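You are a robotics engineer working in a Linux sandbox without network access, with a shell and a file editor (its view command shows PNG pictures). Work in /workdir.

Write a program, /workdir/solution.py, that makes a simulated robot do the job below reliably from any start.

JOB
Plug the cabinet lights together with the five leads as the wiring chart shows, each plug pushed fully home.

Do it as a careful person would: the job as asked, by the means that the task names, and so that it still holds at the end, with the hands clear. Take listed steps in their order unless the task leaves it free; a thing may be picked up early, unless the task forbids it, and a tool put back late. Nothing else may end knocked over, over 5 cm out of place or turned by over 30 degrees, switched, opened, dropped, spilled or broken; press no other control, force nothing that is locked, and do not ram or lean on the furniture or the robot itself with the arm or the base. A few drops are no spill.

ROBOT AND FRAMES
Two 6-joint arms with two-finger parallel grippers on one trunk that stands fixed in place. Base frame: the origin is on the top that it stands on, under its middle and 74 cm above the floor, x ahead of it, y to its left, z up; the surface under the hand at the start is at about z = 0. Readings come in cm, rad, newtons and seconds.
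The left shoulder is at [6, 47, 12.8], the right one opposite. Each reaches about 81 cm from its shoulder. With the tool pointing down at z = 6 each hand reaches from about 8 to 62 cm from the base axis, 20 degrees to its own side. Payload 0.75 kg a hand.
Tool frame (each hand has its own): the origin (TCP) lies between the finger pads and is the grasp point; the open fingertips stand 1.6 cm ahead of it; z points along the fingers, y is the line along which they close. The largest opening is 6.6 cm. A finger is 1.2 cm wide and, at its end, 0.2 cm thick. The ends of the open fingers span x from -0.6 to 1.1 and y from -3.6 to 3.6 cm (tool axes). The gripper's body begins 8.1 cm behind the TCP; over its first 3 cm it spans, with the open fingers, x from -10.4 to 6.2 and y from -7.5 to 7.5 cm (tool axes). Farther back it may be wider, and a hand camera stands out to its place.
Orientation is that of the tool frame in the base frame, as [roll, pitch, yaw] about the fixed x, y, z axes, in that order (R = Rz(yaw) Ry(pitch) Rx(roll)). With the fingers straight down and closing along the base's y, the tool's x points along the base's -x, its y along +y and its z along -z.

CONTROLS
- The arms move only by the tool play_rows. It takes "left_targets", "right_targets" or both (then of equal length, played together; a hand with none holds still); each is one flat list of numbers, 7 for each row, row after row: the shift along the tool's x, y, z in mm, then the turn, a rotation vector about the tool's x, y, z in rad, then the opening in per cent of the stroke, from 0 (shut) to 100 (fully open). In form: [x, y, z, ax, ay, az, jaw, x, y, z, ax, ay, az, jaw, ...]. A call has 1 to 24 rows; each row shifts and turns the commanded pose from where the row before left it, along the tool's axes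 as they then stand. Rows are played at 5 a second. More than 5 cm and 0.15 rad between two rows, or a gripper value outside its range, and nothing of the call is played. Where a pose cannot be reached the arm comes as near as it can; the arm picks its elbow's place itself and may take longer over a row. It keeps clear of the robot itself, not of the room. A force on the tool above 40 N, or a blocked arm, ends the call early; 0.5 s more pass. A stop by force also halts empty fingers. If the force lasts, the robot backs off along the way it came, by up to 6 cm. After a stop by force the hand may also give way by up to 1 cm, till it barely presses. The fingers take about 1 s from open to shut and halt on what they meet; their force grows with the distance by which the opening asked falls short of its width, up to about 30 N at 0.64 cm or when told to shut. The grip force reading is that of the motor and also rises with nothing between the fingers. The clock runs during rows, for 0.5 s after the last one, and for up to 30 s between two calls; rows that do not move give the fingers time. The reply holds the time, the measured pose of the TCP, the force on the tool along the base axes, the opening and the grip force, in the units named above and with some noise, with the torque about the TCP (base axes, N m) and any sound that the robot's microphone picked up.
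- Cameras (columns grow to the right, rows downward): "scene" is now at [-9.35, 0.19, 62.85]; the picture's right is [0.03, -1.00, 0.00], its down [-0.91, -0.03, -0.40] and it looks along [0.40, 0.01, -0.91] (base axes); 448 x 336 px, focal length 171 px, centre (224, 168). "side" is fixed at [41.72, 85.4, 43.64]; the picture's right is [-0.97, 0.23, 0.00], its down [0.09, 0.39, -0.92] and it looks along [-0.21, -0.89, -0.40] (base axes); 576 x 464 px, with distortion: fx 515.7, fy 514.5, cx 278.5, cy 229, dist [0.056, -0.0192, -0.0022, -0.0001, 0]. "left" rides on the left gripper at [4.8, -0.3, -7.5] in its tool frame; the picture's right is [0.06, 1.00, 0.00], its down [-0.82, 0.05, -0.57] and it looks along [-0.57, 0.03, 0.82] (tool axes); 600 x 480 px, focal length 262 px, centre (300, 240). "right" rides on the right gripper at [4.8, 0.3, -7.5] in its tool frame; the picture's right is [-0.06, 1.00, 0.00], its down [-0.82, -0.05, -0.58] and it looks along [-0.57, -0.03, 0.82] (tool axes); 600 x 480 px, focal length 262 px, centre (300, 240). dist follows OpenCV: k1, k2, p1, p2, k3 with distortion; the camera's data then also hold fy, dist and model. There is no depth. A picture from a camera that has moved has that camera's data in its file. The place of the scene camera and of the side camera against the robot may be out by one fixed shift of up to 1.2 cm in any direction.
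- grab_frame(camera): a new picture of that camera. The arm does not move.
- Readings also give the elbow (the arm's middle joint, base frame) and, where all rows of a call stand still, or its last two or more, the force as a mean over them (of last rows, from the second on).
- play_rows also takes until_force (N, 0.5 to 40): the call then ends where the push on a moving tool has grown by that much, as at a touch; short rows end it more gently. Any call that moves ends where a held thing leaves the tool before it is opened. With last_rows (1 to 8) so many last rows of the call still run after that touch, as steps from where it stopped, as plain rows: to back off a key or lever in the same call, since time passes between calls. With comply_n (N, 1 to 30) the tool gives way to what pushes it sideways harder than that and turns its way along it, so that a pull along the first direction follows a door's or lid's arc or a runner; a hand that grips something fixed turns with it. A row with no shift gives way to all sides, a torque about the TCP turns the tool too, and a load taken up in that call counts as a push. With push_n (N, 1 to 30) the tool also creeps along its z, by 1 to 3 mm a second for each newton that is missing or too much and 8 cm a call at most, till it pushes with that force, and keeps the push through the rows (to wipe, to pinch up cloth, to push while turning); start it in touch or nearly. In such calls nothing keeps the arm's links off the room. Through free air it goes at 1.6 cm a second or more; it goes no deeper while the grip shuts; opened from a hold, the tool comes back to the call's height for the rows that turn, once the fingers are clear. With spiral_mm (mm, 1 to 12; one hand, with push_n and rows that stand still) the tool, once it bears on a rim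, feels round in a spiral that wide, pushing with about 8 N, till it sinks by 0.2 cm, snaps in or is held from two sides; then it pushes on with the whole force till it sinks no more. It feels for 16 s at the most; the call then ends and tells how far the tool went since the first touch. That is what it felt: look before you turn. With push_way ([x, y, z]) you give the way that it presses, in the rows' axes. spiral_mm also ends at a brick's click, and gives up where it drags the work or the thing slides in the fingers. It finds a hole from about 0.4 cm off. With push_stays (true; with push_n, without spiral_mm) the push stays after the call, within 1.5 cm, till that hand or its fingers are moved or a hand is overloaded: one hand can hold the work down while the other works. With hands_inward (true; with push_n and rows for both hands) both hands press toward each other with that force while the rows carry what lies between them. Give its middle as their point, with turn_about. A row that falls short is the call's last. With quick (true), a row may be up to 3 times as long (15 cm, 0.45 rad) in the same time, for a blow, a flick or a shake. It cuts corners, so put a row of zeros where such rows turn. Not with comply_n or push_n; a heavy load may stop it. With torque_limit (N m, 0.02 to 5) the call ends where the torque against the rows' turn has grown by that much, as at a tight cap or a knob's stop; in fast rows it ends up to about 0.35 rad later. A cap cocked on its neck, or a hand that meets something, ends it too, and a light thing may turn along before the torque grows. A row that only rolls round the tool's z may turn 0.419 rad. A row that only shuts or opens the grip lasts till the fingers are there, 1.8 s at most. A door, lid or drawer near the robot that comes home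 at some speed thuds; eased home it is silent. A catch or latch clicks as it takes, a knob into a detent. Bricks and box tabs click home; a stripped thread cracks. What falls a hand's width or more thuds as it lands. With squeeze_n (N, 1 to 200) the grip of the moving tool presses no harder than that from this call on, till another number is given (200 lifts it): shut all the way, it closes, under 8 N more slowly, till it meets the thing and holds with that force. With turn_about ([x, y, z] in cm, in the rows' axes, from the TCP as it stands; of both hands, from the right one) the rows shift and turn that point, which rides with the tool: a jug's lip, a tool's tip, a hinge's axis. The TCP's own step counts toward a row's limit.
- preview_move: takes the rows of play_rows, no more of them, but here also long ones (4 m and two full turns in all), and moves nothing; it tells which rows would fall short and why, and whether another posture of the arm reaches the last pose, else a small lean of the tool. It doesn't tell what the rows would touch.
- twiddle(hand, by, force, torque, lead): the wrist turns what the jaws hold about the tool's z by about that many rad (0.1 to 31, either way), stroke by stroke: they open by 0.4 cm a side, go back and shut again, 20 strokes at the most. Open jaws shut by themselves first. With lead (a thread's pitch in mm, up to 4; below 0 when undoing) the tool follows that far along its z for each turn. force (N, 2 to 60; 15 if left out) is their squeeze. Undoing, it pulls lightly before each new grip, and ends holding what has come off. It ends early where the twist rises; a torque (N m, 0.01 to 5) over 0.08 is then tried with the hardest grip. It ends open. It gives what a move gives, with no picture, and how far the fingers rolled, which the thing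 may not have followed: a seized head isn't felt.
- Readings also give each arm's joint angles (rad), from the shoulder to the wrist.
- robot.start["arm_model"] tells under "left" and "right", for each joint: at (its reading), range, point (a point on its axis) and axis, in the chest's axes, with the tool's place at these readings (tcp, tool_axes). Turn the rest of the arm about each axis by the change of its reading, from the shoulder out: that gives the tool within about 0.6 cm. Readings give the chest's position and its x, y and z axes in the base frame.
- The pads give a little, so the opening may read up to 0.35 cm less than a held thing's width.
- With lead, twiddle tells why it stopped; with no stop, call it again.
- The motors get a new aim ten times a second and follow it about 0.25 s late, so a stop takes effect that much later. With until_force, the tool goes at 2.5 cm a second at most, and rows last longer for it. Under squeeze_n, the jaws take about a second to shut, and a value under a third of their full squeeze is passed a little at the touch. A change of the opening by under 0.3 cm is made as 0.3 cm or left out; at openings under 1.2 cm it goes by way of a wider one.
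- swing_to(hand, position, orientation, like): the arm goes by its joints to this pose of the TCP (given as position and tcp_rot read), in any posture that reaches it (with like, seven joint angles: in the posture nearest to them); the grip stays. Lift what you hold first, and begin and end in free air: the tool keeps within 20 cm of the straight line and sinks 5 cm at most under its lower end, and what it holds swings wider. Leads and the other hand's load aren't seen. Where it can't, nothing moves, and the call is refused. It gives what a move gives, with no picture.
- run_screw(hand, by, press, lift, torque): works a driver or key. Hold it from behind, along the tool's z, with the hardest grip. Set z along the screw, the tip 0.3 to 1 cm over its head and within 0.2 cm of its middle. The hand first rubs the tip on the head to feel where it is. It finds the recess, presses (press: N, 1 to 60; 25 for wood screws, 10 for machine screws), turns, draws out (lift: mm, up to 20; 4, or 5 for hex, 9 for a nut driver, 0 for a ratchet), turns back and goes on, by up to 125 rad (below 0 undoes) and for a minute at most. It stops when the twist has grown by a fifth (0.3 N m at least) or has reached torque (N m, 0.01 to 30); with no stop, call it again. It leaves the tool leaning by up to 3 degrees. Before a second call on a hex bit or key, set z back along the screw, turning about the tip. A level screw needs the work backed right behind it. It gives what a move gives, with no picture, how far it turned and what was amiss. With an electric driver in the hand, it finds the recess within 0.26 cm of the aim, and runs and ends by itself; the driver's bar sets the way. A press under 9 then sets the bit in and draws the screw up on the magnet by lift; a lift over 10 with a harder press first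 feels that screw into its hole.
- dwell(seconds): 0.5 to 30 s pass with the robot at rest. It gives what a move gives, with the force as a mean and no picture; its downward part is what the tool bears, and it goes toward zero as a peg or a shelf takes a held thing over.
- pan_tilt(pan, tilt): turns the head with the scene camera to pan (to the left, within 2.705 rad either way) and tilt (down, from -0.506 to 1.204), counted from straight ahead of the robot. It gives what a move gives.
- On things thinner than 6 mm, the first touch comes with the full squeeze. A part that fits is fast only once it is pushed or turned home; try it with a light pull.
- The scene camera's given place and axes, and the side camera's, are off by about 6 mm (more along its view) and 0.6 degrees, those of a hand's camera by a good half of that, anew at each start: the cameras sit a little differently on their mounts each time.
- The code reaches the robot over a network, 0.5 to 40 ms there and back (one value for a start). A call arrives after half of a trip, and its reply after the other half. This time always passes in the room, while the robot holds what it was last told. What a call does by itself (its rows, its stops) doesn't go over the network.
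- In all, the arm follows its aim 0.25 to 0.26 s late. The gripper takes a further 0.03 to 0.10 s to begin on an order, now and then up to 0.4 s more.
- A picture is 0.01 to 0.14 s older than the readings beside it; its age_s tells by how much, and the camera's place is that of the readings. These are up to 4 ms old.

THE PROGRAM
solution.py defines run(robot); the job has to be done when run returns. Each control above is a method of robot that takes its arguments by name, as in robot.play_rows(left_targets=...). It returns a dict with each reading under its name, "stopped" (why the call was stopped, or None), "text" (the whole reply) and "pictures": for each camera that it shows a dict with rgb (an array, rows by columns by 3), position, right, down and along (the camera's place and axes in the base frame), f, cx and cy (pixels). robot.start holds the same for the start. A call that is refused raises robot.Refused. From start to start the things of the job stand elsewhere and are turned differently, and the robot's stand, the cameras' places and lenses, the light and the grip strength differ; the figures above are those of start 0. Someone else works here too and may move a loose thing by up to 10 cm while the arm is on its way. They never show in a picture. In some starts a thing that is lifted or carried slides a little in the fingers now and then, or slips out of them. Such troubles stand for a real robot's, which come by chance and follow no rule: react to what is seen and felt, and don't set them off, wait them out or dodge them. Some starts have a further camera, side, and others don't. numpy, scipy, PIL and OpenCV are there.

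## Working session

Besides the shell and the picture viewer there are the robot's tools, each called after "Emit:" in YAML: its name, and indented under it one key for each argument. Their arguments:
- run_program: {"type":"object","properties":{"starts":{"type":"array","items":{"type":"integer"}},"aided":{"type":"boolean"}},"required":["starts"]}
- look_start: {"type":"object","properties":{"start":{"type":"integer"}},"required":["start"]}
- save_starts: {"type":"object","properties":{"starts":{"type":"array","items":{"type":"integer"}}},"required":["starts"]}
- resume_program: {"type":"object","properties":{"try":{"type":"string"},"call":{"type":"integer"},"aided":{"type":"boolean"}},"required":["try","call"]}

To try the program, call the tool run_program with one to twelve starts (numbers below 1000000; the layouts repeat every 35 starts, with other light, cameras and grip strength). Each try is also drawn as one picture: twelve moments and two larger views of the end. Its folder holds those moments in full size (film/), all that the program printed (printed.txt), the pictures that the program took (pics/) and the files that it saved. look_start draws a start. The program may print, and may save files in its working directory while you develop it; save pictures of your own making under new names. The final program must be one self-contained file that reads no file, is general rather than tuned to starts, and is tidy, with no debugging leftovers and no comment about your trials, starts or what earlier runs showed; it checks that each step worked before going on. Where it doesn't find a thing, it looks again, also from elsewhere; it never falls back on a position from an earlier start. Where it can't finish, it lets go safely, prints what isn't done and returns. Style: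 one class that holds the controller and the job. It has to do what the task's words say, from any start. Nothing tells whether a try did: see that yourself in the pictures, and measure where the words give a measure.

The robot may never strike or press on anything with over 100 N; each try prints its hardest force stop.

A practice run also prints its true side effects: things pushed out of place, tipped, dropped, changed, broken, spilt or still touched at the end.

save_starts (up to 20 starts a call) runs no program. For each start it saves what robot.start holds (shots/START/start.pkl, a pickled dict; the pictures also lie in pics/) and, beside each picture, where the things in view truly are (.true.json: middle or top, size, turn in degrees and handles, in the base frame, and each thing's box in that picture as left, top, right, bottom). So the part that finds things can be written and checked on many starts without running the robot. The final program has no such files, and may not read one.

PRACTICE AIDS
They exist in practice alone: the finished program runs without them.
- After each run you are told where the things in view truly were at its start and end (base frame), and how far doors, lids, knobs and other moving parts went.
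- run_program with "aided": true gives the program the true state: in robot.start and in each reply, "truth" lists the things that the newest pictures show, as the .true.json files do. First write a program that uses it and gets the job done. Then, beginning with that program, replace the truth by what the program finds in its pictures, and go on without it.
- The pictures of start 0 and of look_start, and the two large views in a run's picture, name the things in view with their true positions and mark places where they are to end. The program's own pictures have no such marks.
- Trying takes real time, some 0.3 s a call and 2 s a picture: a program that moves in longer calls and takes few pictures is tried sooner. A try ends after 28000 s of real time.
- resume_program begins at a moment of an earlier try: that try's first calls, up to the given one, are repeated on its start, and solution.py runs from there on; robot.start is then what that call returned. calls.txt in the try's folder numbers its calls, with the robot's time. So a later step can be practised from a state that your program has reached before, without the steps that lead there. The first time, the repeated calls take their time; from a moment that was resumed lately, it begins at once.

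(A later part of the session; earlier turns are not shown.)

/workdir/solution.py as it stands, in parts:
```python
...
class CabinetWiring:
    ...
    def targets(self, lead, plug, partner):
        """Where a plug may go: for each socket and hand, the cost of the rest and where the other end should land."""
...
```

```bash
cd /workdir && sed -n 1,330p solution.py
```

```text
"""Plugs the cabinet lights together with the five leads, as the wiring chart shows."""
from collections import Counter
from contextlib import suppress
from itertools import combinations, product
from types import SimpleNamespace as Item

import cv2
import numpy as np
from scipy import ndimage
from scipy.optimize import least_squares
from scipy.spatial.transform import Rotation

HANDS = {"left": 1, "right": -1}
JOINTS = [0, 1, 3, 4, 5, 6]
STROKE = 6.6
FINGERTIP = 1.6
DOWN = np.diag([-1.0, 1.0, -1.0, 1.0])
# How far each joint stays from the ends of its range (rad).
MARGINS = np.array([0.05, 0.05, 0.51, 0.05, 0.03, 0.05])
# How far a joint's command may lead or trail it before friction lets it move, how far it sags on a long lever (rad),
# and its stiffness (N m / rad).
SLACK = np.array([5, 10, 7, 2.3, 1.2, 5]) / 1000
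DROOP = np.array([0, -16, -12, 0, 0, 0]) / 1000
STIFFNESS = np.array([79, 170, 183, 61, 160, 12])
# How far an arm may differ from its readings: six joint offsets and the sag of four joints (rad),
# a shift of its foot and of its tool (cm), and a turn of its tool (rad).
ERROR_SIZES = np.array([0.05] * 6 + [0.015] * 4 + [0.3] * 3 + [0.2] * 3 + [0.01] * 3)
COLOURS = ("white", "yellow", "red")
# The sockets along the rail (cm, to the left), and the pairs of them that the chart joins.
SOCKETS = {"driver OUT": 22.5, "sensor IN": 17, "sensor OUT": 13, "splitter IN": 8, "splitter A": 4,
           "splitter B": 0, "splitter C": -4, "light A": -11, "light B": -19, "light C": -27}
CHART = [("white", "splitter A", "light A"), ("white", "splitter B", "light B"), ("white", "splitter C", "light C"),
         ("yellow", "sensor OUT", "splitter IN"), ("red", "driver OUT", "sensor IN")]
SOCKET_HEIGHT = 3.45
# A plug along its own axis, from the middle of its body (cm), and the cords' lengths between the boots.
BOOT, BODY, PIN, HALF = -2.4, 1.2, 2.2, 0.6
CORDS = {"white": 36.4, "yellow": 21.7, "red": 21.7}
# The step in which a cord is followed (cm).
STEP = 0.4
# A lone plug seen from above: spans along and beside its axis (cm), each with the weight of its colour there.
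STENCIL = [(-1.1, 1.1, 0, 0.3, 0.2), (-1.1, 1.1, 0.3, 0.55, 0.5), (-2.3, -1.4, 0, 0.3, 0.2), (-3.2, -2.4, 0, 0.15, 0.1),
           (-1.1, 1.1, 0.8, 1.15, -0.35), (-2.8, -1.7, 0.5, 0.9, -0.15), (1.6, 2.6, 0.3, 0.7, -0.3),
           (2.5, 3.3, 0, 0.4, -0.2)]
# Ways to lean the hand on a plug (roll, pitch, yaw), with what each costs, and the jaw's opening round a plug.
LEANS = [(0, (0, 0, 0)), (1, (0, 0, 0.2)), (1, (0, 0, -0.2)), (2, (0, -0.25, 0)), (4, (0.2, 0, 0)), (4, (-0.2, 0, 0))]
STEEP_LEANS = [(6, (0.45, 0, 0)), (6, (-0.45, 0, 0)), (6, (0, 0.4, 0)), (6, (0, -0.5, 0))]
OPENING = 2.2
PLUG_WIDTHS, CORD_WIDTHS = (0.9, 1.14), (0.15, 0.5)
CARRY_HEIGHT = 8.5
# A pin's way into its socket: depths (cm), each with the share of the sideways error that is put right by then.
RUN_UP = [(-1.0, 1.0), (-0.6, 0.7), (-0.3, 0.6), (0, 0.6), (0.3, 0.5)]
PUSH_STEP, FULL_PUSH = 2.5, 28
# Where to aim after a miss (cm, sideways and up), and how to rock a plug in its socket (rad, pitch and yaw).
RETRIES = [(0, 0.18), (0, -0.18), (0.18, 0), (-0.18, 0), (0, 0.35), (0, -0.35), (0.3, 0), (-0.3, 0)]
WIGGLES = [(-0.06, 0), (0.06, 0), (0, 0.06), (0, -0.06), (0, 0)]
# What it costs to lay a lead down elsewhere, to unplug it, and to let a cord hang over a loose plug.
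SHIFT_COST, UNPLUG_COST, COVER_COST, HOPELESS = 9, 16, 8, 60
# Where the far end of a hoisted lead may land, how far it hangs behind the hand, and how a held plug may be laid down.
LANDINGS = np.array(list(product(range(12, 27, 2), range(-38, 39, 2))), float)
HANG = 6
# How far the hand swings out as it lays a lead, as a share of the height that it comes down from.
BOW = 0.12
RESTS = np.array([(*place, yaw) for place in LANDINGS[::2] for yaw in np.arange(16) * np.pi / 8])
# The margin of cost by which two ends are surely one lead's; the most moves, and the most looks that find none.
SURE = 6
MOVES, LOOKS = 45, 4
# The robot's own parts that stand on the table: place, radius and height.
POSTS = [((0, 0), 4.8, 3), ((6, 47), 10.3, 3), ((6, -47), 10.3, 3),
         ((-1, 0), 5.5, 70), ((6, 47), 8, 20), ((6, -47), 8, 20)]
# Where the left hand looks from (x, y, z, roll, pitch, yaw in degrees); the right hand mirrors them.
SURVEY = [(32, 9, 20, 0, 0, 0), (22, 9, 20, 0, 0, 0), (17, 9, 20, 0, 15, 0),
          (17, 29, 20, 0, 15, 0), (22, 31, 20, 0, 0, 0), (32, 31, 20, 0, 0, 0)]
CLOSE_SCAN = [(28, 24, 11, 0, -30, 0), (28, 12, 11, 0, -30, 0), (28, -1, 11, -10, -30, 0), (25, 3, 9, 0, 0, 80),
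              (25, 8, 9, 0, 0, -70), (25, 14, 9, 0, 0, 0), (25, 24, 9, 0, 0, 70)]
# The space over the table, in cells: GRID[row, column] is the place (x, y) of a cell, LEVELS are the heights.
CELL = 0.1
GRID = np.stack(np.meshgrid(np.arange(-8, 48, CELL), np.arange(-60, 60, CELL), indexing="ij"), -1)
LEVELS = np.arange(0.25, 6.5, 0.3)


class CabinetWiring:
    """Calibrates both arms by their cameras, then traces the leads and plugs them in, one plug at a time."""

    def __init__(self, robot):
        self.robot = robot
        self.state = robot.start
        self.arms = {hand: self.new_arm(hand) for hand in HANDS}
        self.stencils = self.plug_stencils()
        self.parts = self.plug_parts()
        self.rail, self.plugged, self.leads, self.known, self.unpressed = None, set(), [], [], []
        self.floor, self.plugging, self.unsure, self.snaps, self.setbacks = None, {}, set(), 0, []
        self.misses, self.failures, self.shifted = Counter(), Counter(), Counter()

    # ------------------------------------------------------------------ geometry

    @staticmethod
    def frame(position=(0, 0, 0), turn=None):
        pose = np.eye(4)
        pose[:3, 3] = position
        if turn is not None:
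            turn = np.asarray(turn, float)
            pose[:3, :3] = Rotation.from_rotvec(turn).as_matrix() if turn.ndim == 1 else turn
        return pose

    @staticmethod
    def apply(pose, points):
        return np.asarray(points, float) @ pose[:3, :3].T + pose[:3, 3]

    @staticmethod
    def turn_between(a, b):
        return Rotation.from_matrix(b[:3, :3] @ a[:3, :3].T).as_rotvec()

    @staticmethod
    def way(yaw):
        return np.stack([np.cos(yaw), np.sin(yaw)], -1)

    @staticmethod
    def wrap(angle):
        return (angle + np.pi) % (2 * np.pi) - np.pi

    @staticmethod
    def heading(pose):
        return np.arctan2(pose[1, 0], pose[0, 0])

    def posed(self, stance):
        """The pose for a stance, which is x, y, z, roll, pitch and yaw."""
        return self.frame(stance[:3], Rotation.from_euler("xyz", stance[3:6]).as_matrix())

    @staticmethod
    def stance(pose):
        return np.r_[pose[:3, 3], Rotation.from_matrix(pose[:3, :3]).as_euler("xyz")]

    def tool_pose(self, x, y, z, roll=0.0, pitch=0.0, yaw=0.0):
        """The tool pointing down with its camera facing along yaw, then pitched and rolled."""
        return self.posed([x, y, z, roll, pitch, yaw]) @ DOWN

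    # ------------------------------------------------------------------ the arms

    def new_arm(self, hand):
        start = self.robot.start
        model = start["arm_model"][hand]
        chest = self.frame(start["chest position"], np.array(start["chest axes"]).T)
        axes = np.array(model["axis"])[JOINTS] @ chest[:3, :3].T
        tool = Rotation.from_matrix(np.array(model["tool_axes"]).T).as_matrix()
        mount = np.linalg.inv(self.read_pose(hand)) @ self.given_pose(start["pictures"][hand])
        return Item(axes=axes / np.linalg.norm(axes, axis=1)[:, None],
                    points=self.apply(chest, np.array(model["point"])[JOINTS]),
                    at=np.array(model["at"])[JOINTS], limits=np.array(model["range"])[JOINTS],
                    tool=chest @ self.frame(model["tcp"], tool), errors=np.zeros(len(ERROR_SIZES)),
                    given_mount=mount, mount=mount.copy(), command=None, bias=np.zeros(6), jaw=STROKE,
                    free=None, wood=None)

    def chain(self, hand, q):
        """The tool's pose and the joints' axes and places at the joint angles q."""
        arm = self.arms[hand]
        turns = Rotation.from_rotvec(arm.axes * (q - arm.at)[:, None]).as_matrix()
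        pose, axes, points = np.eye(4), np.empty((6, 3)), np.empty((6, 3))
        for j, turn in enumerate(turns):
            axes[j] = pose[:3, :3] @ arm.axes[j]
            points[j] = pose[:3, :3] @ arm.points[j] + pose[:3, 3]
            pose[:3, 3] += pose[:3, :3] @ (arm.points[j] - turn @ arm.points[j])
            pose[:3, :3] = pose[:3, :3] @ turn
        return pose @ arm.tool, axes, points

    def levers(self, hand, q):
        """How the arm's weight bears on each joint, as a share of a long lever."""
        pose, axes, points = self.chain(hand, q)
        arms = 0.6 * points[4] + 0.4 * pose[:3, 3] - points
        return (arms[:, 0] * axes[:, 1] - arms[:, 1] * axes[:, 0]) / 40

    def true_pose(self, hand, q, levers=None):
        """Where the tool truly is when the joints read q."""
        errors = self.arms[hand].errors
        levers = self.levers(hand, q) if levers is None else levers
        pose = self.chain(hand, q + errors[:6] + np.r_[0, errors[6:10], 0] * levers)[0]
        pose[:3, 3] += errors[10:13]
        return pose @ self.frame(errors[13:16], errors[16:19])

    def jacobian(self, hand, q, point):
        _, axes, points = self.chain(hand, q)
        return np.r_[np.cross(axes, point - points).T, axes.T]

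    def solve(self, hand, goal, q, truly=True):
        """The joint angles near q at which the tool has that pose, truly or by its readings; None if there are none."""
        q, scale = np.array(q, float), np.repeat([1, 20], 3)
        for _ in range(30):
            pose = self.true_pose(hand, q) if truly else self.chain(hand, q)[0]
            error = scale * np.r_[goal[:3, 3] - pose[:3, 3], self.turn_between(pose, goal)]
            if np.abs(error).max() < 2e-3:
                return q
            jacobian = scale[:, None] * self.jacobian(hand, q, pose[:3, 3])
            step = np.linalg.solve(jacobian.T @ jacobian + 0.05 * np.eye(6), jacobian.T @ error)
            q += step * min(1.0, 0.4 / np.abs(step).max())
        return None

    def bearing(self, hand, place):
        shoulder = self.arms[hand].points[0]
        return np.arctan2(place[1] - shoulder[1], place[0] - shoulder[0])

    def posture(self, hand, goal):
        """The joint angles for a pose that points roughly down, or None if it is out of reach."""
        arm, bearing = self.arms[hand], self.bearing(hand, goal[:3, 3])
        if np.linalg.norm(goal[:3, 3] - 18 * goal[:3, 2] - arm.points[1]) > 68:
            return None
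        roll = self.wrap(bearing - self.heading(goal @ DOWN))
        q = self.solve(hand, goal, [-HANDS[hand] * bearing, 0.3, 1.4, 0, 1.4, -HANDS[hand] * roll])
        if q is None or np.any(q < arm.limits[:, 0] + MARGINS) or np.any(q > arm.limits[:, 1] - MARGINS):
            return None
        return q

    def read_pose(self, hand):
        turn = Rotation.from_euler("xyz", self.state[hand + "_tcp_rot"]).as_matrix()
        return self.frame(self.state[hand + "_position"], turn)

    def joints(self, hand):
        """The joint angles, refined by the finer readings of the tool's pose."""
        coarse = np.array(self.state[hand + "_joint angles"])[JOINTS]
        fine = self.solve(hand, self.read_pose(hand), coarse, truly=False)
        return coarse if fine is None else fine

    def tool(self, hand):
        return self.true_pose(hand, self.joints(hand))

    def anchor(self, hand):
        """Makes the commanded pose known by naming it outright."""
        self.arms[hand].command = self.command(hand, self.joints(hand), 0)
        stance = self.stance(self.chain(hand, self.arms[hand].command)[0]).tolist()
        with suppress(self.robot.Refused):
            self.state = self.robot.swing_to(hand=hand, position=stance[:3], orientation=stance[3:],
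                                             like=list(self.state[hand + "_joint angles"]))

    def play(self, hand, commands, hold=0):
        """Plays commanded joint angles as rows of the allowed size. Tells whether all were played."""
        arm = self.arms[hand]
        jaw = float(np.clip(100 * arm.jaw / STROKE, 0, 100))
        rows = []
        for command in commands:
            step = np.linalg.inv(self.chain(hand, arm.command)[0]) @ self.chain(hand, command)[0]
            turn = Rotation.from_matrix(step[:3, :3]).as_rotvec()
            count = int(max(np.linalg.norm(step[:3, 3]) / 4.5, np.linalg.norm(turn) / 0.145)) + 1
            for k in range(count):
                shift = Rotation.from_rotvec(-turn * k / count).apply(step[:3, 3]) * 10 / count
                rows.append([*shift, *(turn / count), jaw])
            arm.command = command
        rows += [[0, 0, 0, 0, 0, 0, jaw]] * hold
        for first in range(0, len(rows), 24):
            targets = [float(value) for row in rows[first:first + 24] for value in row]
            self.state = self.robot.play_rows(**{hand + "_targets": targets})
            self.snaps += "snap" in self.state["text"]
            if self.state["stopped"]:
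                arm.command = self.command(hand, self.joints(hand), 0)
                return False
            if "out of reach" in self.state["text"]:
                self.anchor(hand)
                return False
        return True

    def set_jaw(self, hand, width):
        self.arms[hand].jaw = width
        self.play(hand, [], hold=2)
        return self.state[hand + "_width"]

    def command(self, hand, q, ways):
        """What to command so that the joints, moving these ways (-1 to 1), come to rest at q."""
        return q + DROOP * self.levers(hand, q) + self.arms[hand].bias + SLACK * ways

    def drive(self, hand, postures, hold=1):
        """Takes the joints through these postures, and learns a little of how they stand to their command."""
        last = before = self.joints(hand)
        commands = []
        for q in postures:
            ways = np.clip((q - last) / 0.001, -1, 1)
            commands.append(self.command(hand, q, ways))
            last = q
        if not self.play(hand, commands, hold):
            return False
        moved = (np.abs(ways) == 1) & (np.abs(last - before) > 0.02)
        self.arms[hand].bias += 0.25 * moved * np.clip(last - self.joints(hand), -0.006, 0.006)
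        return True

    def edge_on(self, hand, goal, force=np.zeros(3)):
        """Adds to the command what the joints lack for a pose close by, and what they give under a further push."""
        q = self.joints(hand)
        wanted = self.solve(hand, goal, q)
        give = self.jacobian(hand, q, self.apply(goal, [0, 0, FINGERTIP]))[:3].T @ force / 100 / STIFFNESS
        return wanted is not None and self.play(hand, [self.arms[hand].command + wanted - q + give])

    def relax(self, hand):
        """Takes the strain off the arm."""
        self.play(hand, [self.command(hand, self.joints(hand), 0)], hold=1)

    def tilted(self, hand, pose, sign=1):
        """A pose with the lean away from the shoulder that the tool needs high up, or with that lean taken off."""
        out, height = pose[:2, 3] - self.arms[hand].points[0][:2], pose[2, 3]
        tilt = np.clip(max((np.linalg.norm([*out, height + 5]) - 53) / 20, (height - 34) / 24), 0, 1.1)
        turn = sign * tilt * np.clip((height - 12) / 8, 0, 1) * np.r_[out[1], -out[0], 0] / np.linalg.norm(out)
        return self.frame(pose[:3, 3], Rotation.from_rotvec(turn).as_matrix() @ pose[:3, :3])

    def route(self, hand, start, goal, step):
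        """The postures along a straight way between two poses, the wrist turning within its range."""
        a, b = self.stance(start @ DOWN), self.stance(goal @ DOWN)
        for stance in (a, b):
            stance[5] = self.wrap(stance[5] - self.bearing(hand, stance))
        count = int(max(np.linalg.norm(b[:3] - a[:3]) / step, np.abs(b[3:] - a[3:]).max() / min(0.13, 0.1 * step))) + 1
        postures = []
        for stance in np.linspace(a, b, count + 1)[1:]:
            stance[5] += self.bearing(hand, stance)
            postures.append(self.posture(hand, self.tilted(hand, self.tool_pose(*stance))))
        return [q for q in postures if q is not None] if postures[-1] is not None else []

    def glide(self, hand, *goals, step=3.0, rows=99):
        """Moves along straight lines through these poses, and stops if the tool is held back after so many rows.

        Tells whether the tool got to the last pose."""
        postures = []
        for start, goal in zip((self.tilted(hand, self.tool(hand), -1), *goals), goals):
            route = self.route(hand, start, goal, step)
            if not route:
                return False
            postures += route
        for first in range(0, len(postures), rows):
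            stretch = postures[first:first + rows]
            if not self.drive(hand, stretch, hold=first + rows >= len(postures)):
                return False
            if np.linalg.norm((self.tool(hand) - self.true_pose(hand, stretch[-1]))[:3, 3]) > 1.5:
                return False
        return True

    # ------------------------------------------------------------------ pictures and self-calibration
```

```bash
cd /workdir && cat > tmp/unused.py <<'E'
import ast,re,collections
src=open('solution.py').read()
t=ast.parse(src)
names=collections.Counter()
for n in ast.walk(t):
    if isinstance(n,ast.Name) and isinstance(n.ctx,ast.Load): names[n.id]+=1
    if isinstance(n,ast.Attribute) and isinstance(n.ctx,ast.Load): names['.'+n.attr]+=1
for n in t.body:
    if isinstance(n,ast.Assign):
        for x in ast.walk(n.targets[0]):
            if isinstance(x,ast.Name) and not names[x.id]: print('unused const',x.id)
    if isinstance(n,(ast.Import,ast.ImportFrom)):
        for a in n.names:
            if not names[(a.asname or a.name).split('.')[0]]: print('unused import',a.name)
    if isinstance(n,ast.ClassDef):
        for f in n.body:
            if isinstance(f,ast.FunctionDef):
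                if not names['.'+f.name] and f.name!='__init__': print('unused method',f.name)
                loads={x.id for x in ast.walk(f) if isinstance(x,ast.Name) and isinstance(x.ctx,ast.Load)}
                stores={x.id for x in ast.walk(f) if isinstance(x,ast.Name) and isinstance(x.ctx,ast.Store)}
                args={a.arg for a in f.args.args}
                for s in (stores|args)-loads-{'_','self'}: print('unused local',f.name,s)
E
./py tmp/unused.py; sed -n '1250,1602p' solution.py
```

```text
    def setback(self, at):
        return sum(7 * (np.linalg.norm(place - at, axis=-1) < 1.5) for place in self.setbacks)

    def beside(self, points, at, yaw, length, width):
        """Those of the points that lie in a box round a place, as seen from above."""
        along, across = np.abs(self.way([yaw, yaw + np.pi / 2]) @ (points[:, :2] - at).T)
        return points[(along < length) & (across < width)]

    def crowding(self, lead, own, at, height, yaw, half):
        """What other things add to the cost of a grip on a part of that half width, and whether any lies beside it."""
        cords = np.concatenate([own, *(other.course for other in self.leads if other is not lead)])
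        plugs = [end.at + step * self.way(end.yaw) for other in self.leads for end in other.ends
                 for step in np.linspace(BOOT, PIN, 8) if end.score and np.any(end.at != at)]
        sides = np.linspace(half + 0.4, 1.4, 4)
        spots = np.array(list(product(np.linspace(-0.6, 0.4, 6), np.r_[-sides, sides])))
        places = at + spots[:, :1] * self.way(yaw) + spots[:, 1:] * self.way(yaw + np.pi / 2)
        near = self.beside(cords, at, yaw, 1.1, 1.6)
        hemmed = len(near) > 0 or np.sort(self.sample(self.floor, places))[-3:].mean() > 0.6
        covered = np.any(near[:, 2] > height + 0.35)
        touching = len(self.beside(np.reshape(plugs, (-1, 2)), at, yaw, 1.2, 1.9)) > 0
        return 3 * hemmed + 10 * covered + 12 * touching + self.setback(at), hemmed

    def best_lean(self, hand, plug, turn, leans):
        best = (np.inf, None)
        for cost, (roll, pitch, yaw) in leans:
            if cost < best[0]:
                lean = (roll, pitch, yaw + turn)
                cost += self.effort(hand, self.grip_pose([*plug.at, plug.height, 0, 0, plug.yaw], lean))
                best = min(best, (cost, lean), key=lambda choice: choice[0])
        return best

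    def holds(self, lead, plug, partner, course):
        """The ways to take a lead at or near a plug whose cord takes this course; exact ones do for plugging in."""
        basic = dict(lead=lead, plug=plug, partner=partner, at=plug.at, along=0, turn=0, lean=(0, 0, 0), exact=False)
        if plug.socket:
            for hand in HANDS:
                cost = UNPLUG_COST * (plug.socket not in self.unsure) + self.plugging[hand, plug.socket][0]
                yield Item(**{**basic, "exact": True}, hand=hand, cost=cost + self.setback(plug.at))
            return
        if plug.score:
            cost, hemmed = self.crowding(lead, course[8:], plug.at, plug.height, plug.yaw, HALF)
            cost += 2 * max(plug.height - HALF, 0) + 10 * max(0.75 - plug.score, 0)
            for hand, (turn, leans) in product(HANDS, ((0, LEANS), (0, STEEP_LEANS), (np.pi, LEANS + STEEP_LEANS))):
                more, lean = self.best_lean(hand, plug, turn, leans)
                yield Item(**{**basic, "turn": turn, "lean": lean, "exact": leans is LEANS}, hand=hand,
                           cost=cost + more, lowest=0.5 if hemmed else 0.17)
        for k in range(3, len(course) - 12, 3):
            step, at, height = course[k - 2] - course[k + 2], course[k, :2], course[k, 2]
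            yaw, along = np.arctan2(step[1], step[0]), STEP * k - BOOT
            rest = np.delete(course, np.s_[max(k - 6, 0):k + 7], 0)
            cost, hemmed = self.crowding(lead, rest, at, height, yaw, 0.15)
            faint = self.probe(lead.space, course[k - 2:k + 3]).min() < 0.5
            cost += 3 + 0.25 * along + 8 * hemmed + 3 * abs(step[2]) + 10 * faint
            for hand, turn in product(HANDS, (0, np.pi)):
                grip = self.tool_pose(*at, FINGERTIP + max(height - 0.6, -0.03), 0, 0, yaw + turn)
                yield Item(**{**basic, "at": at, "along": along, "turn": turn}, hand=hand, grip=grip,
                           cost=cost + self.effort(hand, grip))

    # ------------------------------------------------------------------ choosing the next move

    def best_roll(self, hand, name, pitch=0.0):
        """The cost of plugging into this socket with this hand, and the roll about the pin that it takes."""
        mouth = self.socket(name)
        across = abs(mouth[1, 3] - self.arms[hand].points[0][1])
        basic = 0.05 * across + 0.8 * max(across - 48, 0) + 3 * self.failures[hand, name]
        held = self.usual_hold(pitch)
        return min((basic + 20 * abs(roll) + self.effort(hand, self.at_socket(mouth, held, roll, 0.5)), roll)
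                   for roll in (0, -0.2 * HANDS[hand]))

    def awkward(self, hand, at, yaw):
        """A rough cost of having the hand down at about such places and headings."""
        out = at - self.arms[hand].points[0][:2]
        reach, turn = np.linalg.norm(out, axis=-1), np.abs(self.wrap(yaw - np.arctan2(out[..., 1], out[..., 0])))
        to_rail = (self.rail[:2, 3] - at) @ self.rail[:2, 0]
        to_post = np.linalg.norm(at + 2 * self.way(yaw) - POSTS[3][0], axis=-1)
        excesses = (reach - 52, 24 - reach, 8 - to_rail, 17 - to_post, 8 * (turn - 2.4))
        return 1.5 * sum(np.maximum(excess, 0) for excess in excesses)

    def clutter(self, lead):
        """What it costs a plug of this lead to come to rest at each cell, among the other leads."""
        others = np.uint8(self.floor > 0.6)
        for other in sorted(self.leads, key=lambda other: other is not lead):
            line = np.r_[[other.ends[0].at], other.course[:, :2], [other.ends[1].at]]
            value, thickness = (0, 17) if other is lead else (1, 4)
            cv2.polylines(others, [np.int32((line - GRID[0, 0]) / CELL)[:, ::-1].copy()], False, value, thickness)
        plugs = [end.at for other in self.leads if other is not lead for end in other.ends if not end.socket]
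        near_plugs = sum(np.exp(-np.sum((GRID - at) ** 2, axis=2) / 24) for at in plugs)
        return 35 * cv2.GaussianBlur(np.float32(others), (0, 0), 20) + 7 * near_plugs

    def in_loops(self, places):
        """How far these places lie where each lead of the chart will hang, from 0 to 1."""
        x, y = np.moveaxis((places - self.rail[:2, 3]) @ self.rail[:2, :2], -1, 0)
        within = [np.minimum(SOCKETS[first] - y, y - SOCKETS[second]) for _, first, second in CHART]
        return np.stack([np.clip(1 + side / 4, 0, 1) * np.clip((19 + x) / 4, 0, 1) for side in within], -1)

    def laying(self, hand, lead, along, at, yaw):
        """For a hoisted lead that is brought down to these places and headings, the cost of each landing place."""
        ahead, length = self.way(yaw)[..., None, :], CORDS[lead.colour] - along - 3
        away, over = LANDINGS - at[..., None, :] + 7 * ahead, LANDINGS + HANG * ahead
        far = np.maximum(np.linalg.norm(away, axis=-1), 1)
        # A long cord takes up slack in a bow, but a short one is stiff enough to push its plug on.
        slack = 0.4 * np.abs(far - min(length, 27)) + np.maximum(min(length, 19) - far, 0)
        return (slack + 2 * (1 + np.sum(away * ahead, axis=-1) / far) + self.sample(lead.clutter, LANDINGS)
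                + np.linalg.norm(self.within_reach(hand, over) - over, axis=-1)
                + np.maximum(9 - (self.rail[:2, 3] - LANDINGS) @ self.rail[:2, 0], 0))

    def targets(self, lead, plug, partner):
        """Where a plug may go: for each socket and hand, the cost of the rest and where the other end should land."""
        taken = self.plugged - {plug.socket}
        for job, (colour, *names) in enumerate(CHART):
            for (name, other), hand in product((names, names[::-1]), HANDS):
                if colour != lead.colour or (other != partner.socket if partner.socket else taken & set(names)):
                    continue
                cost, landing = self.plugging[hand, name][0] + UNPLUG_COST * (name in taken), None
                if not partner.socket:
                    away = (LANDINGS - self.apply(self.seated(name), [-0.55 * CORDS[colour], 0, 0])[:2]) * [2, 1]
                    second = np.min([self.awkward(next_hand, LANDINGS, np.arctan2(away[:, 1], away[:, 0]))
                                     + self.plugging[next_hand, other][0] for next_hand in HANDS], axis=0)
                    costs = self.laying(hand, lead, 0, self.seated(name)[:2, 3], self.heading(self.rail))
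                    costs += np.minimum(second, SHIFT_COST + 8) + self.setback(LANDINGS)
                    cost, landing = cost + costs.min(), LANDINGS[costs.argmin()]
                if np.isfinite(cost):
                    yield Item(job=job, socket=name, hand=hand, cost=cost, landing=landing, free=name not in taken)

    def insertions(self, hold, targets):
        """The moves that take a plug by this hold straight to a socket."""
        for target in targets:
            idle = hold.partner.socket and hold.plug.socket == target.socket and target.socket not in self.unsure
            if hold.exact and target.hand == hold.hand and target.free and not idle:
                plain = self.plugging[hold.hand, target.socket]
                cost, roll = self.best_roll(hold.hand, target.socket, hold.lean[1]) if hold.lean[1] else plain
                cost += hold.cost + target.cost - plain[0]
                if hold.partner.socket:
                    cost += 3 * max(8 - hold.lead.margin, 0)
                yield Item(**{**vars(hold), **vars(target), "cost": cost}, roll=roll)

    def shifts(self, hold, targets):
        """For each line of the chart that the lead may serve, the best move that lays it elsewhere by this hold."""
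        lead, partner, hand = hold.lead, hold.partner, hold.hand
        at, yaws = RESTS[:, :2], RESTS[:, 2]
        plugs = at + min(hold.along, 9) * self.way(yaws)
        costs = self.awkward(hand, at, yaws + hold.turn) + self.sample(lead.clutter, plugs) + self.setback(plugs)
        costs += 10 * (np.linalg.norm(plugs - hold.plug.at, axis=1) < 4) + 0.03 * np.linalg.norm(at - hold.at, axis=1)
        if partner.socket:
            away = at - partner.at + 7 * self.way(partner.yaw)
            far, length = np.maximum(np.linalg.norm(away, axis=1), 1), CORDS[lead.colour] - hold.along - 5
            costs += 4 * (1 - np.sum(away * self.way(yaws), axis=1) / far)
            costs += 0.25 * np.abs(far - 0.75 * length) + 100 * (far > length)
        else:
            layings = self.laying(hand, lead, hold.along, at, yaws)
            costs += 0.5 * layings.min(1)
        for job in {target.job for target in targets}:
            totals = costs + np.min([self.awkward(target.hand, plugs, yaws) + target.cost
                                     for target in targets if target.job == job], axis=0)
            for k in np.argsort(totals)[:40]:
                goal = self.tool_pose(*at[k], 2.2, 0, 0, yaws[k] + hold.turn)
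                if np.isfinite(self.effort(hand, goal)):
                    cost = SHIFT_COST + hold.cost + totals[k] + 3 * self.shifted[lead.colour]
                    yield Item(**{**vars(hold), "cost": cost}, job=job, socket=None, goal=goal,
                               landing=None if partner.socket else LANDINGS[layings[k].argmin()])
                    break

    def moves(self, lead):
        lead.clutter, found = self.clutter(lead), []
        for (plug, partner), course in ((lead.ends, lead.course), (lead.ends[::-1], lead.course[::-1])):
            holds = sorted(self.holds(lead, plug, partner, course), key=lambda hold: hold.cost)
            targets = list(self.targets(lead, plug, partner))
            for rank, hold in enumerate(hold for hold in holds if np.isfinite(hold.cost)):
                found += [*self.insertions(hold, targets), *(self.shifts(hold, targets) if rank < 3 else [])]
        for move in found:
            move.cost += 0.2 * max(lead.doubt, 0) + UNPLUG_COST * (move.partner.socket in self.unsure)
            move.covers = COVER_COST * (self.in_loops(move.at) + 0.25 * self.in_loops(lead.course[:, :2]).max(0))
        return [move for move in found if np.isfinite(move.cost)]

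    def best_order(self, moves, left, done, known):
        """The cheapest way to do the leads that are left, after these lines of the chart: its cost and first move."""
        if (left, done) not in known:
            choices = [(move.cost + move.covers[list(done)].sum()
                        + 0.9 * self.best_order(moves, left - {k}, done | {move.job}, known)[0], move)
                       for k in left for move in moves[k] if move.job not in done]
            known[left, done] = min(choices, key=lambda choice: choice[0], default=(HOPELESS * len(left), None))
        return known[left, done]

    def next_move(self):
        """The best move for a lead that is begun, else the first one of the best order; None if there is none."""
        self.plugging = {(hand, name): self.best_roll(hand, name) for hand in HANDS for name in SOCKETS}
        leads = [lead for lead in self.leads
                 if not self.finished(lead.ends) or self.unsure & {end.socket for end in lead.ends}]
        begun = min((move for lead in leads if lead.ends[0].socket for move in self.moves(lead)),
                    key=lambda move: move.cost, default=None)
        if begun and begun.cost < HOPELESS:
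            return begun
        moves = [self.moves(lead) for lead in leads if not lead.ends[0].socket]
        return self.best_order(moves, frozenset(range(len(moves))), frozenset(), {})[1] or begun

    # ------------------------------------------------------------------ the job

    def scan(self, hand, stances):
        """Views from these stances, which are given for the left hand, with angles in degrees."""
        self.park(self.other(hand))
        self.rise(hand, 12)
        self.anchor(hand)
        self.arms[hand].jaw, side, views = STROKE, HANDS[hand], []
        for x, y, z, roll, pitch, yaw in stances:
            pose = self.tool_pose(x, side * y, z, *np.radians([side * roll, pitch, side * yaw]))
            if self.travel(hand, pose, step=4.0):
                views.append(self.look(hand))
        return views

    def survey(self, first, count, again):
        """Views of the whole table, starting with that hand: each time a little aside, and more when looking again."""
        stances = np.add(SURVEY, [0, (2, -2, 0)[count % 3], 0, 0, 0, 0])
        if again:
            stances = np.r_[stances, np.add(SURVEY[::-1], [1, 3, 2 * again, 0, 0, 25 * (-1) ** again])]
        return self.scan(first, stances) + self.scan(self.other(first), stances)

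    def get_bearings(self):
        """Learns the arms' errors and finds the rail. Gives views of the table, or None."""
        for hand in HANDS:
            self.anchor(hand)
        table, close = [], []
        for attempt in range(2):
            for hand in HANDS:
                table += self.scan(hand, np.add(SURVEY, [0, 3 * attempt, 2 * attempt, 0, 0, 0]))
                close += self.scan(hand, np.add(CLOSE_SCAN, [0, 4 * attempt, attempt, 0, 0, 0]))
            if self.calibrate(table + close) < 0.4 and self.find_rail(table + close):
                return table
        return None

    def take_stock(self, views):
        """Finds which plugs are still in their sockets, and how the unfinished leads lie."""
        self.known = [lead.ends for lead in self.leads if lead.margin > SURE]
        self.leads = []
        spaces = self.carve(views)
        plugs = {colour: self.plug_candidates(space) for space, colour in zip(spaces, COLOURS)}
        for colour, *names in CHART:
            for name in names:
                home = self.seated_end(name)
                if self.is_empty(views, name, colour):
                    self.plugged.discard(name)
                    self.unsure.discard(name)
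                elif name not in self.plugged and any(plug.height > 2.3 and np.linalg.norm(plug.at - home.at) < 1.5
                                                      and np.cos(plug.yaw - home.yaw) > 0.9 for plug in plugs[colour]):
                    self.plugged.add(name)
                    self.unsure.add(name)
        for space, colour in zip(spaces, COLOURS):
            self.leads += self.find_leads(space, colour, plugs[colour])
        self.floor = np.float32(spaces[:, :3].max((0, 1))) / 255

    def remember(self, move):
        """Notes where a move has left the ends of its lead, so that they are known again as one lead's."""
        ends = [move.plug, move.partner]
        if move.socket:
            ends[0] = self.seated_end(move.socket)
        else:
            ends[0] = Item(at=move.goal[:2, 3], spread=3 + move.along, socket=None)
        if move.landing is not None:
            ends[1] = Item(at=move.landing, spread=8, socket=None)
        move.lead.ends, move.lead.margin = ends, np.inf

    def put_aside(self, move):
        """Lays a plug that didn't go in down in the open."""
        keys = ("lead", "plug", "partner", "hand", "at", "along", "turn", "cost")
        hold = Item(**{key: getattr(move, key) for key in keys})
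        shifts = list(self.shifts(hold, list(self.targets(move.lead, move.plug, move.partner))))
        if shifts and self.holding(move.hand):
            self.lay_down(min(shifts, key=lambda shift: shift.cost))
        else:
            self.put_down(move.hand)

    def connect(self, move, held):
        """Takes the held plug to its socket. Tells whether it is in."""
        hand, mouth = move.hand, self.socket(move.socket)
        if np.isfinite(self.effort(hand, self.at_socket(mouth, held, move.roll, 0.5))):
            if not self.carry(move, self.at_socket(mouth, held, move.roll, -2.6)):
                return False
            if self.plug_in(hand, move.socket, held, move.roll):
                self.press_flush(hand, mouth, held, move.roll)
                self.let_go(hand)
                self.plugged.add(move.socket)
                return True
            self.failures[hand, move.socket] += 1
            self.glide(hand, self.frame(-1.5 * mouth[:3, 0]) @ self.tool(hand), step=0.8)
        self.put_aside(move)
        return False

    def make(self, move):
        """Makes a move. Tells whether it went as planned."""
        try:
            held = self.take(move)
            if held is None:
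                return False
            self.shifted[move.lead.colour] += not move.socket
            if not (self.connect(move, held) if move.socket else self.lay_down(move)):
                return False
        except self.robot.Refused:
            self.anchor(move.hand)
            self.put_down(move.hand)
            return False
        self.remember(move)
        if move.socket and not move.plug.socket:
            self.shifted.clear()
        return True

    def missing(self):
        """The lines of the chart for which no lead was seen to join the two sockets."""
        joined = [{end.socket for end in lead.ends} for lead in self.leads]
        return [(colour, *names) for colour, *names in CHART if set(names) not in joined]

    def wire(self, views):
        """Makes move after move, each chosen by a fresh look, till the chart is met or nothing is left to try.

        Then presses each plug once more, and looks whether all still holds."""
        self.take_stock(views)
        idle, hand, pressed = 0, "left", False
        for count in range(MOVES):
            move = self.next_move()
            idle = 0 if move else idle + 1
            if idle > LOOKS or not (self.missing() or self.unsure):
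                if pressed:
                    return
                self.unpressed = [name for name in SOCKETS if name in self.plugged and not self.press_again(name)]
                idle, hand, pressed = 0, "right", True
            elif move:
                hand, pressed = move.hand, False
                if not self.make(move):
                    self.setbacks.append(move.at)
            self.take_stock(self.survey(hand, count, idle))

    def run(self):
        try:
            views = self.get_bearings()
            if views is None:
                print("The rail's sockets could not be found.")
            else:
                self.wire(views)
        except Exception as trouble:
            print(f"The work was broken off: {trouble!r}")
        for hand in HANDS:
            with suppress(self.robot.Refused):
                if self.holding(hand):
                    self.put_down(hand)
                self.park(hand)
        for colour, first, second in self.missing():
            print(f"Not done: the {colour} lead from {first} to {second}.")
        for name in self.unsure:
            print(f"Not certain: the plug in {name} wasn't heard to snap home.")
        for name in self.unpressed:
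            print(f"Not certain: the plug in {name} couldn't be gripped for the last press.")


def run(robot):
    CabinetWiring(robot).run()
```

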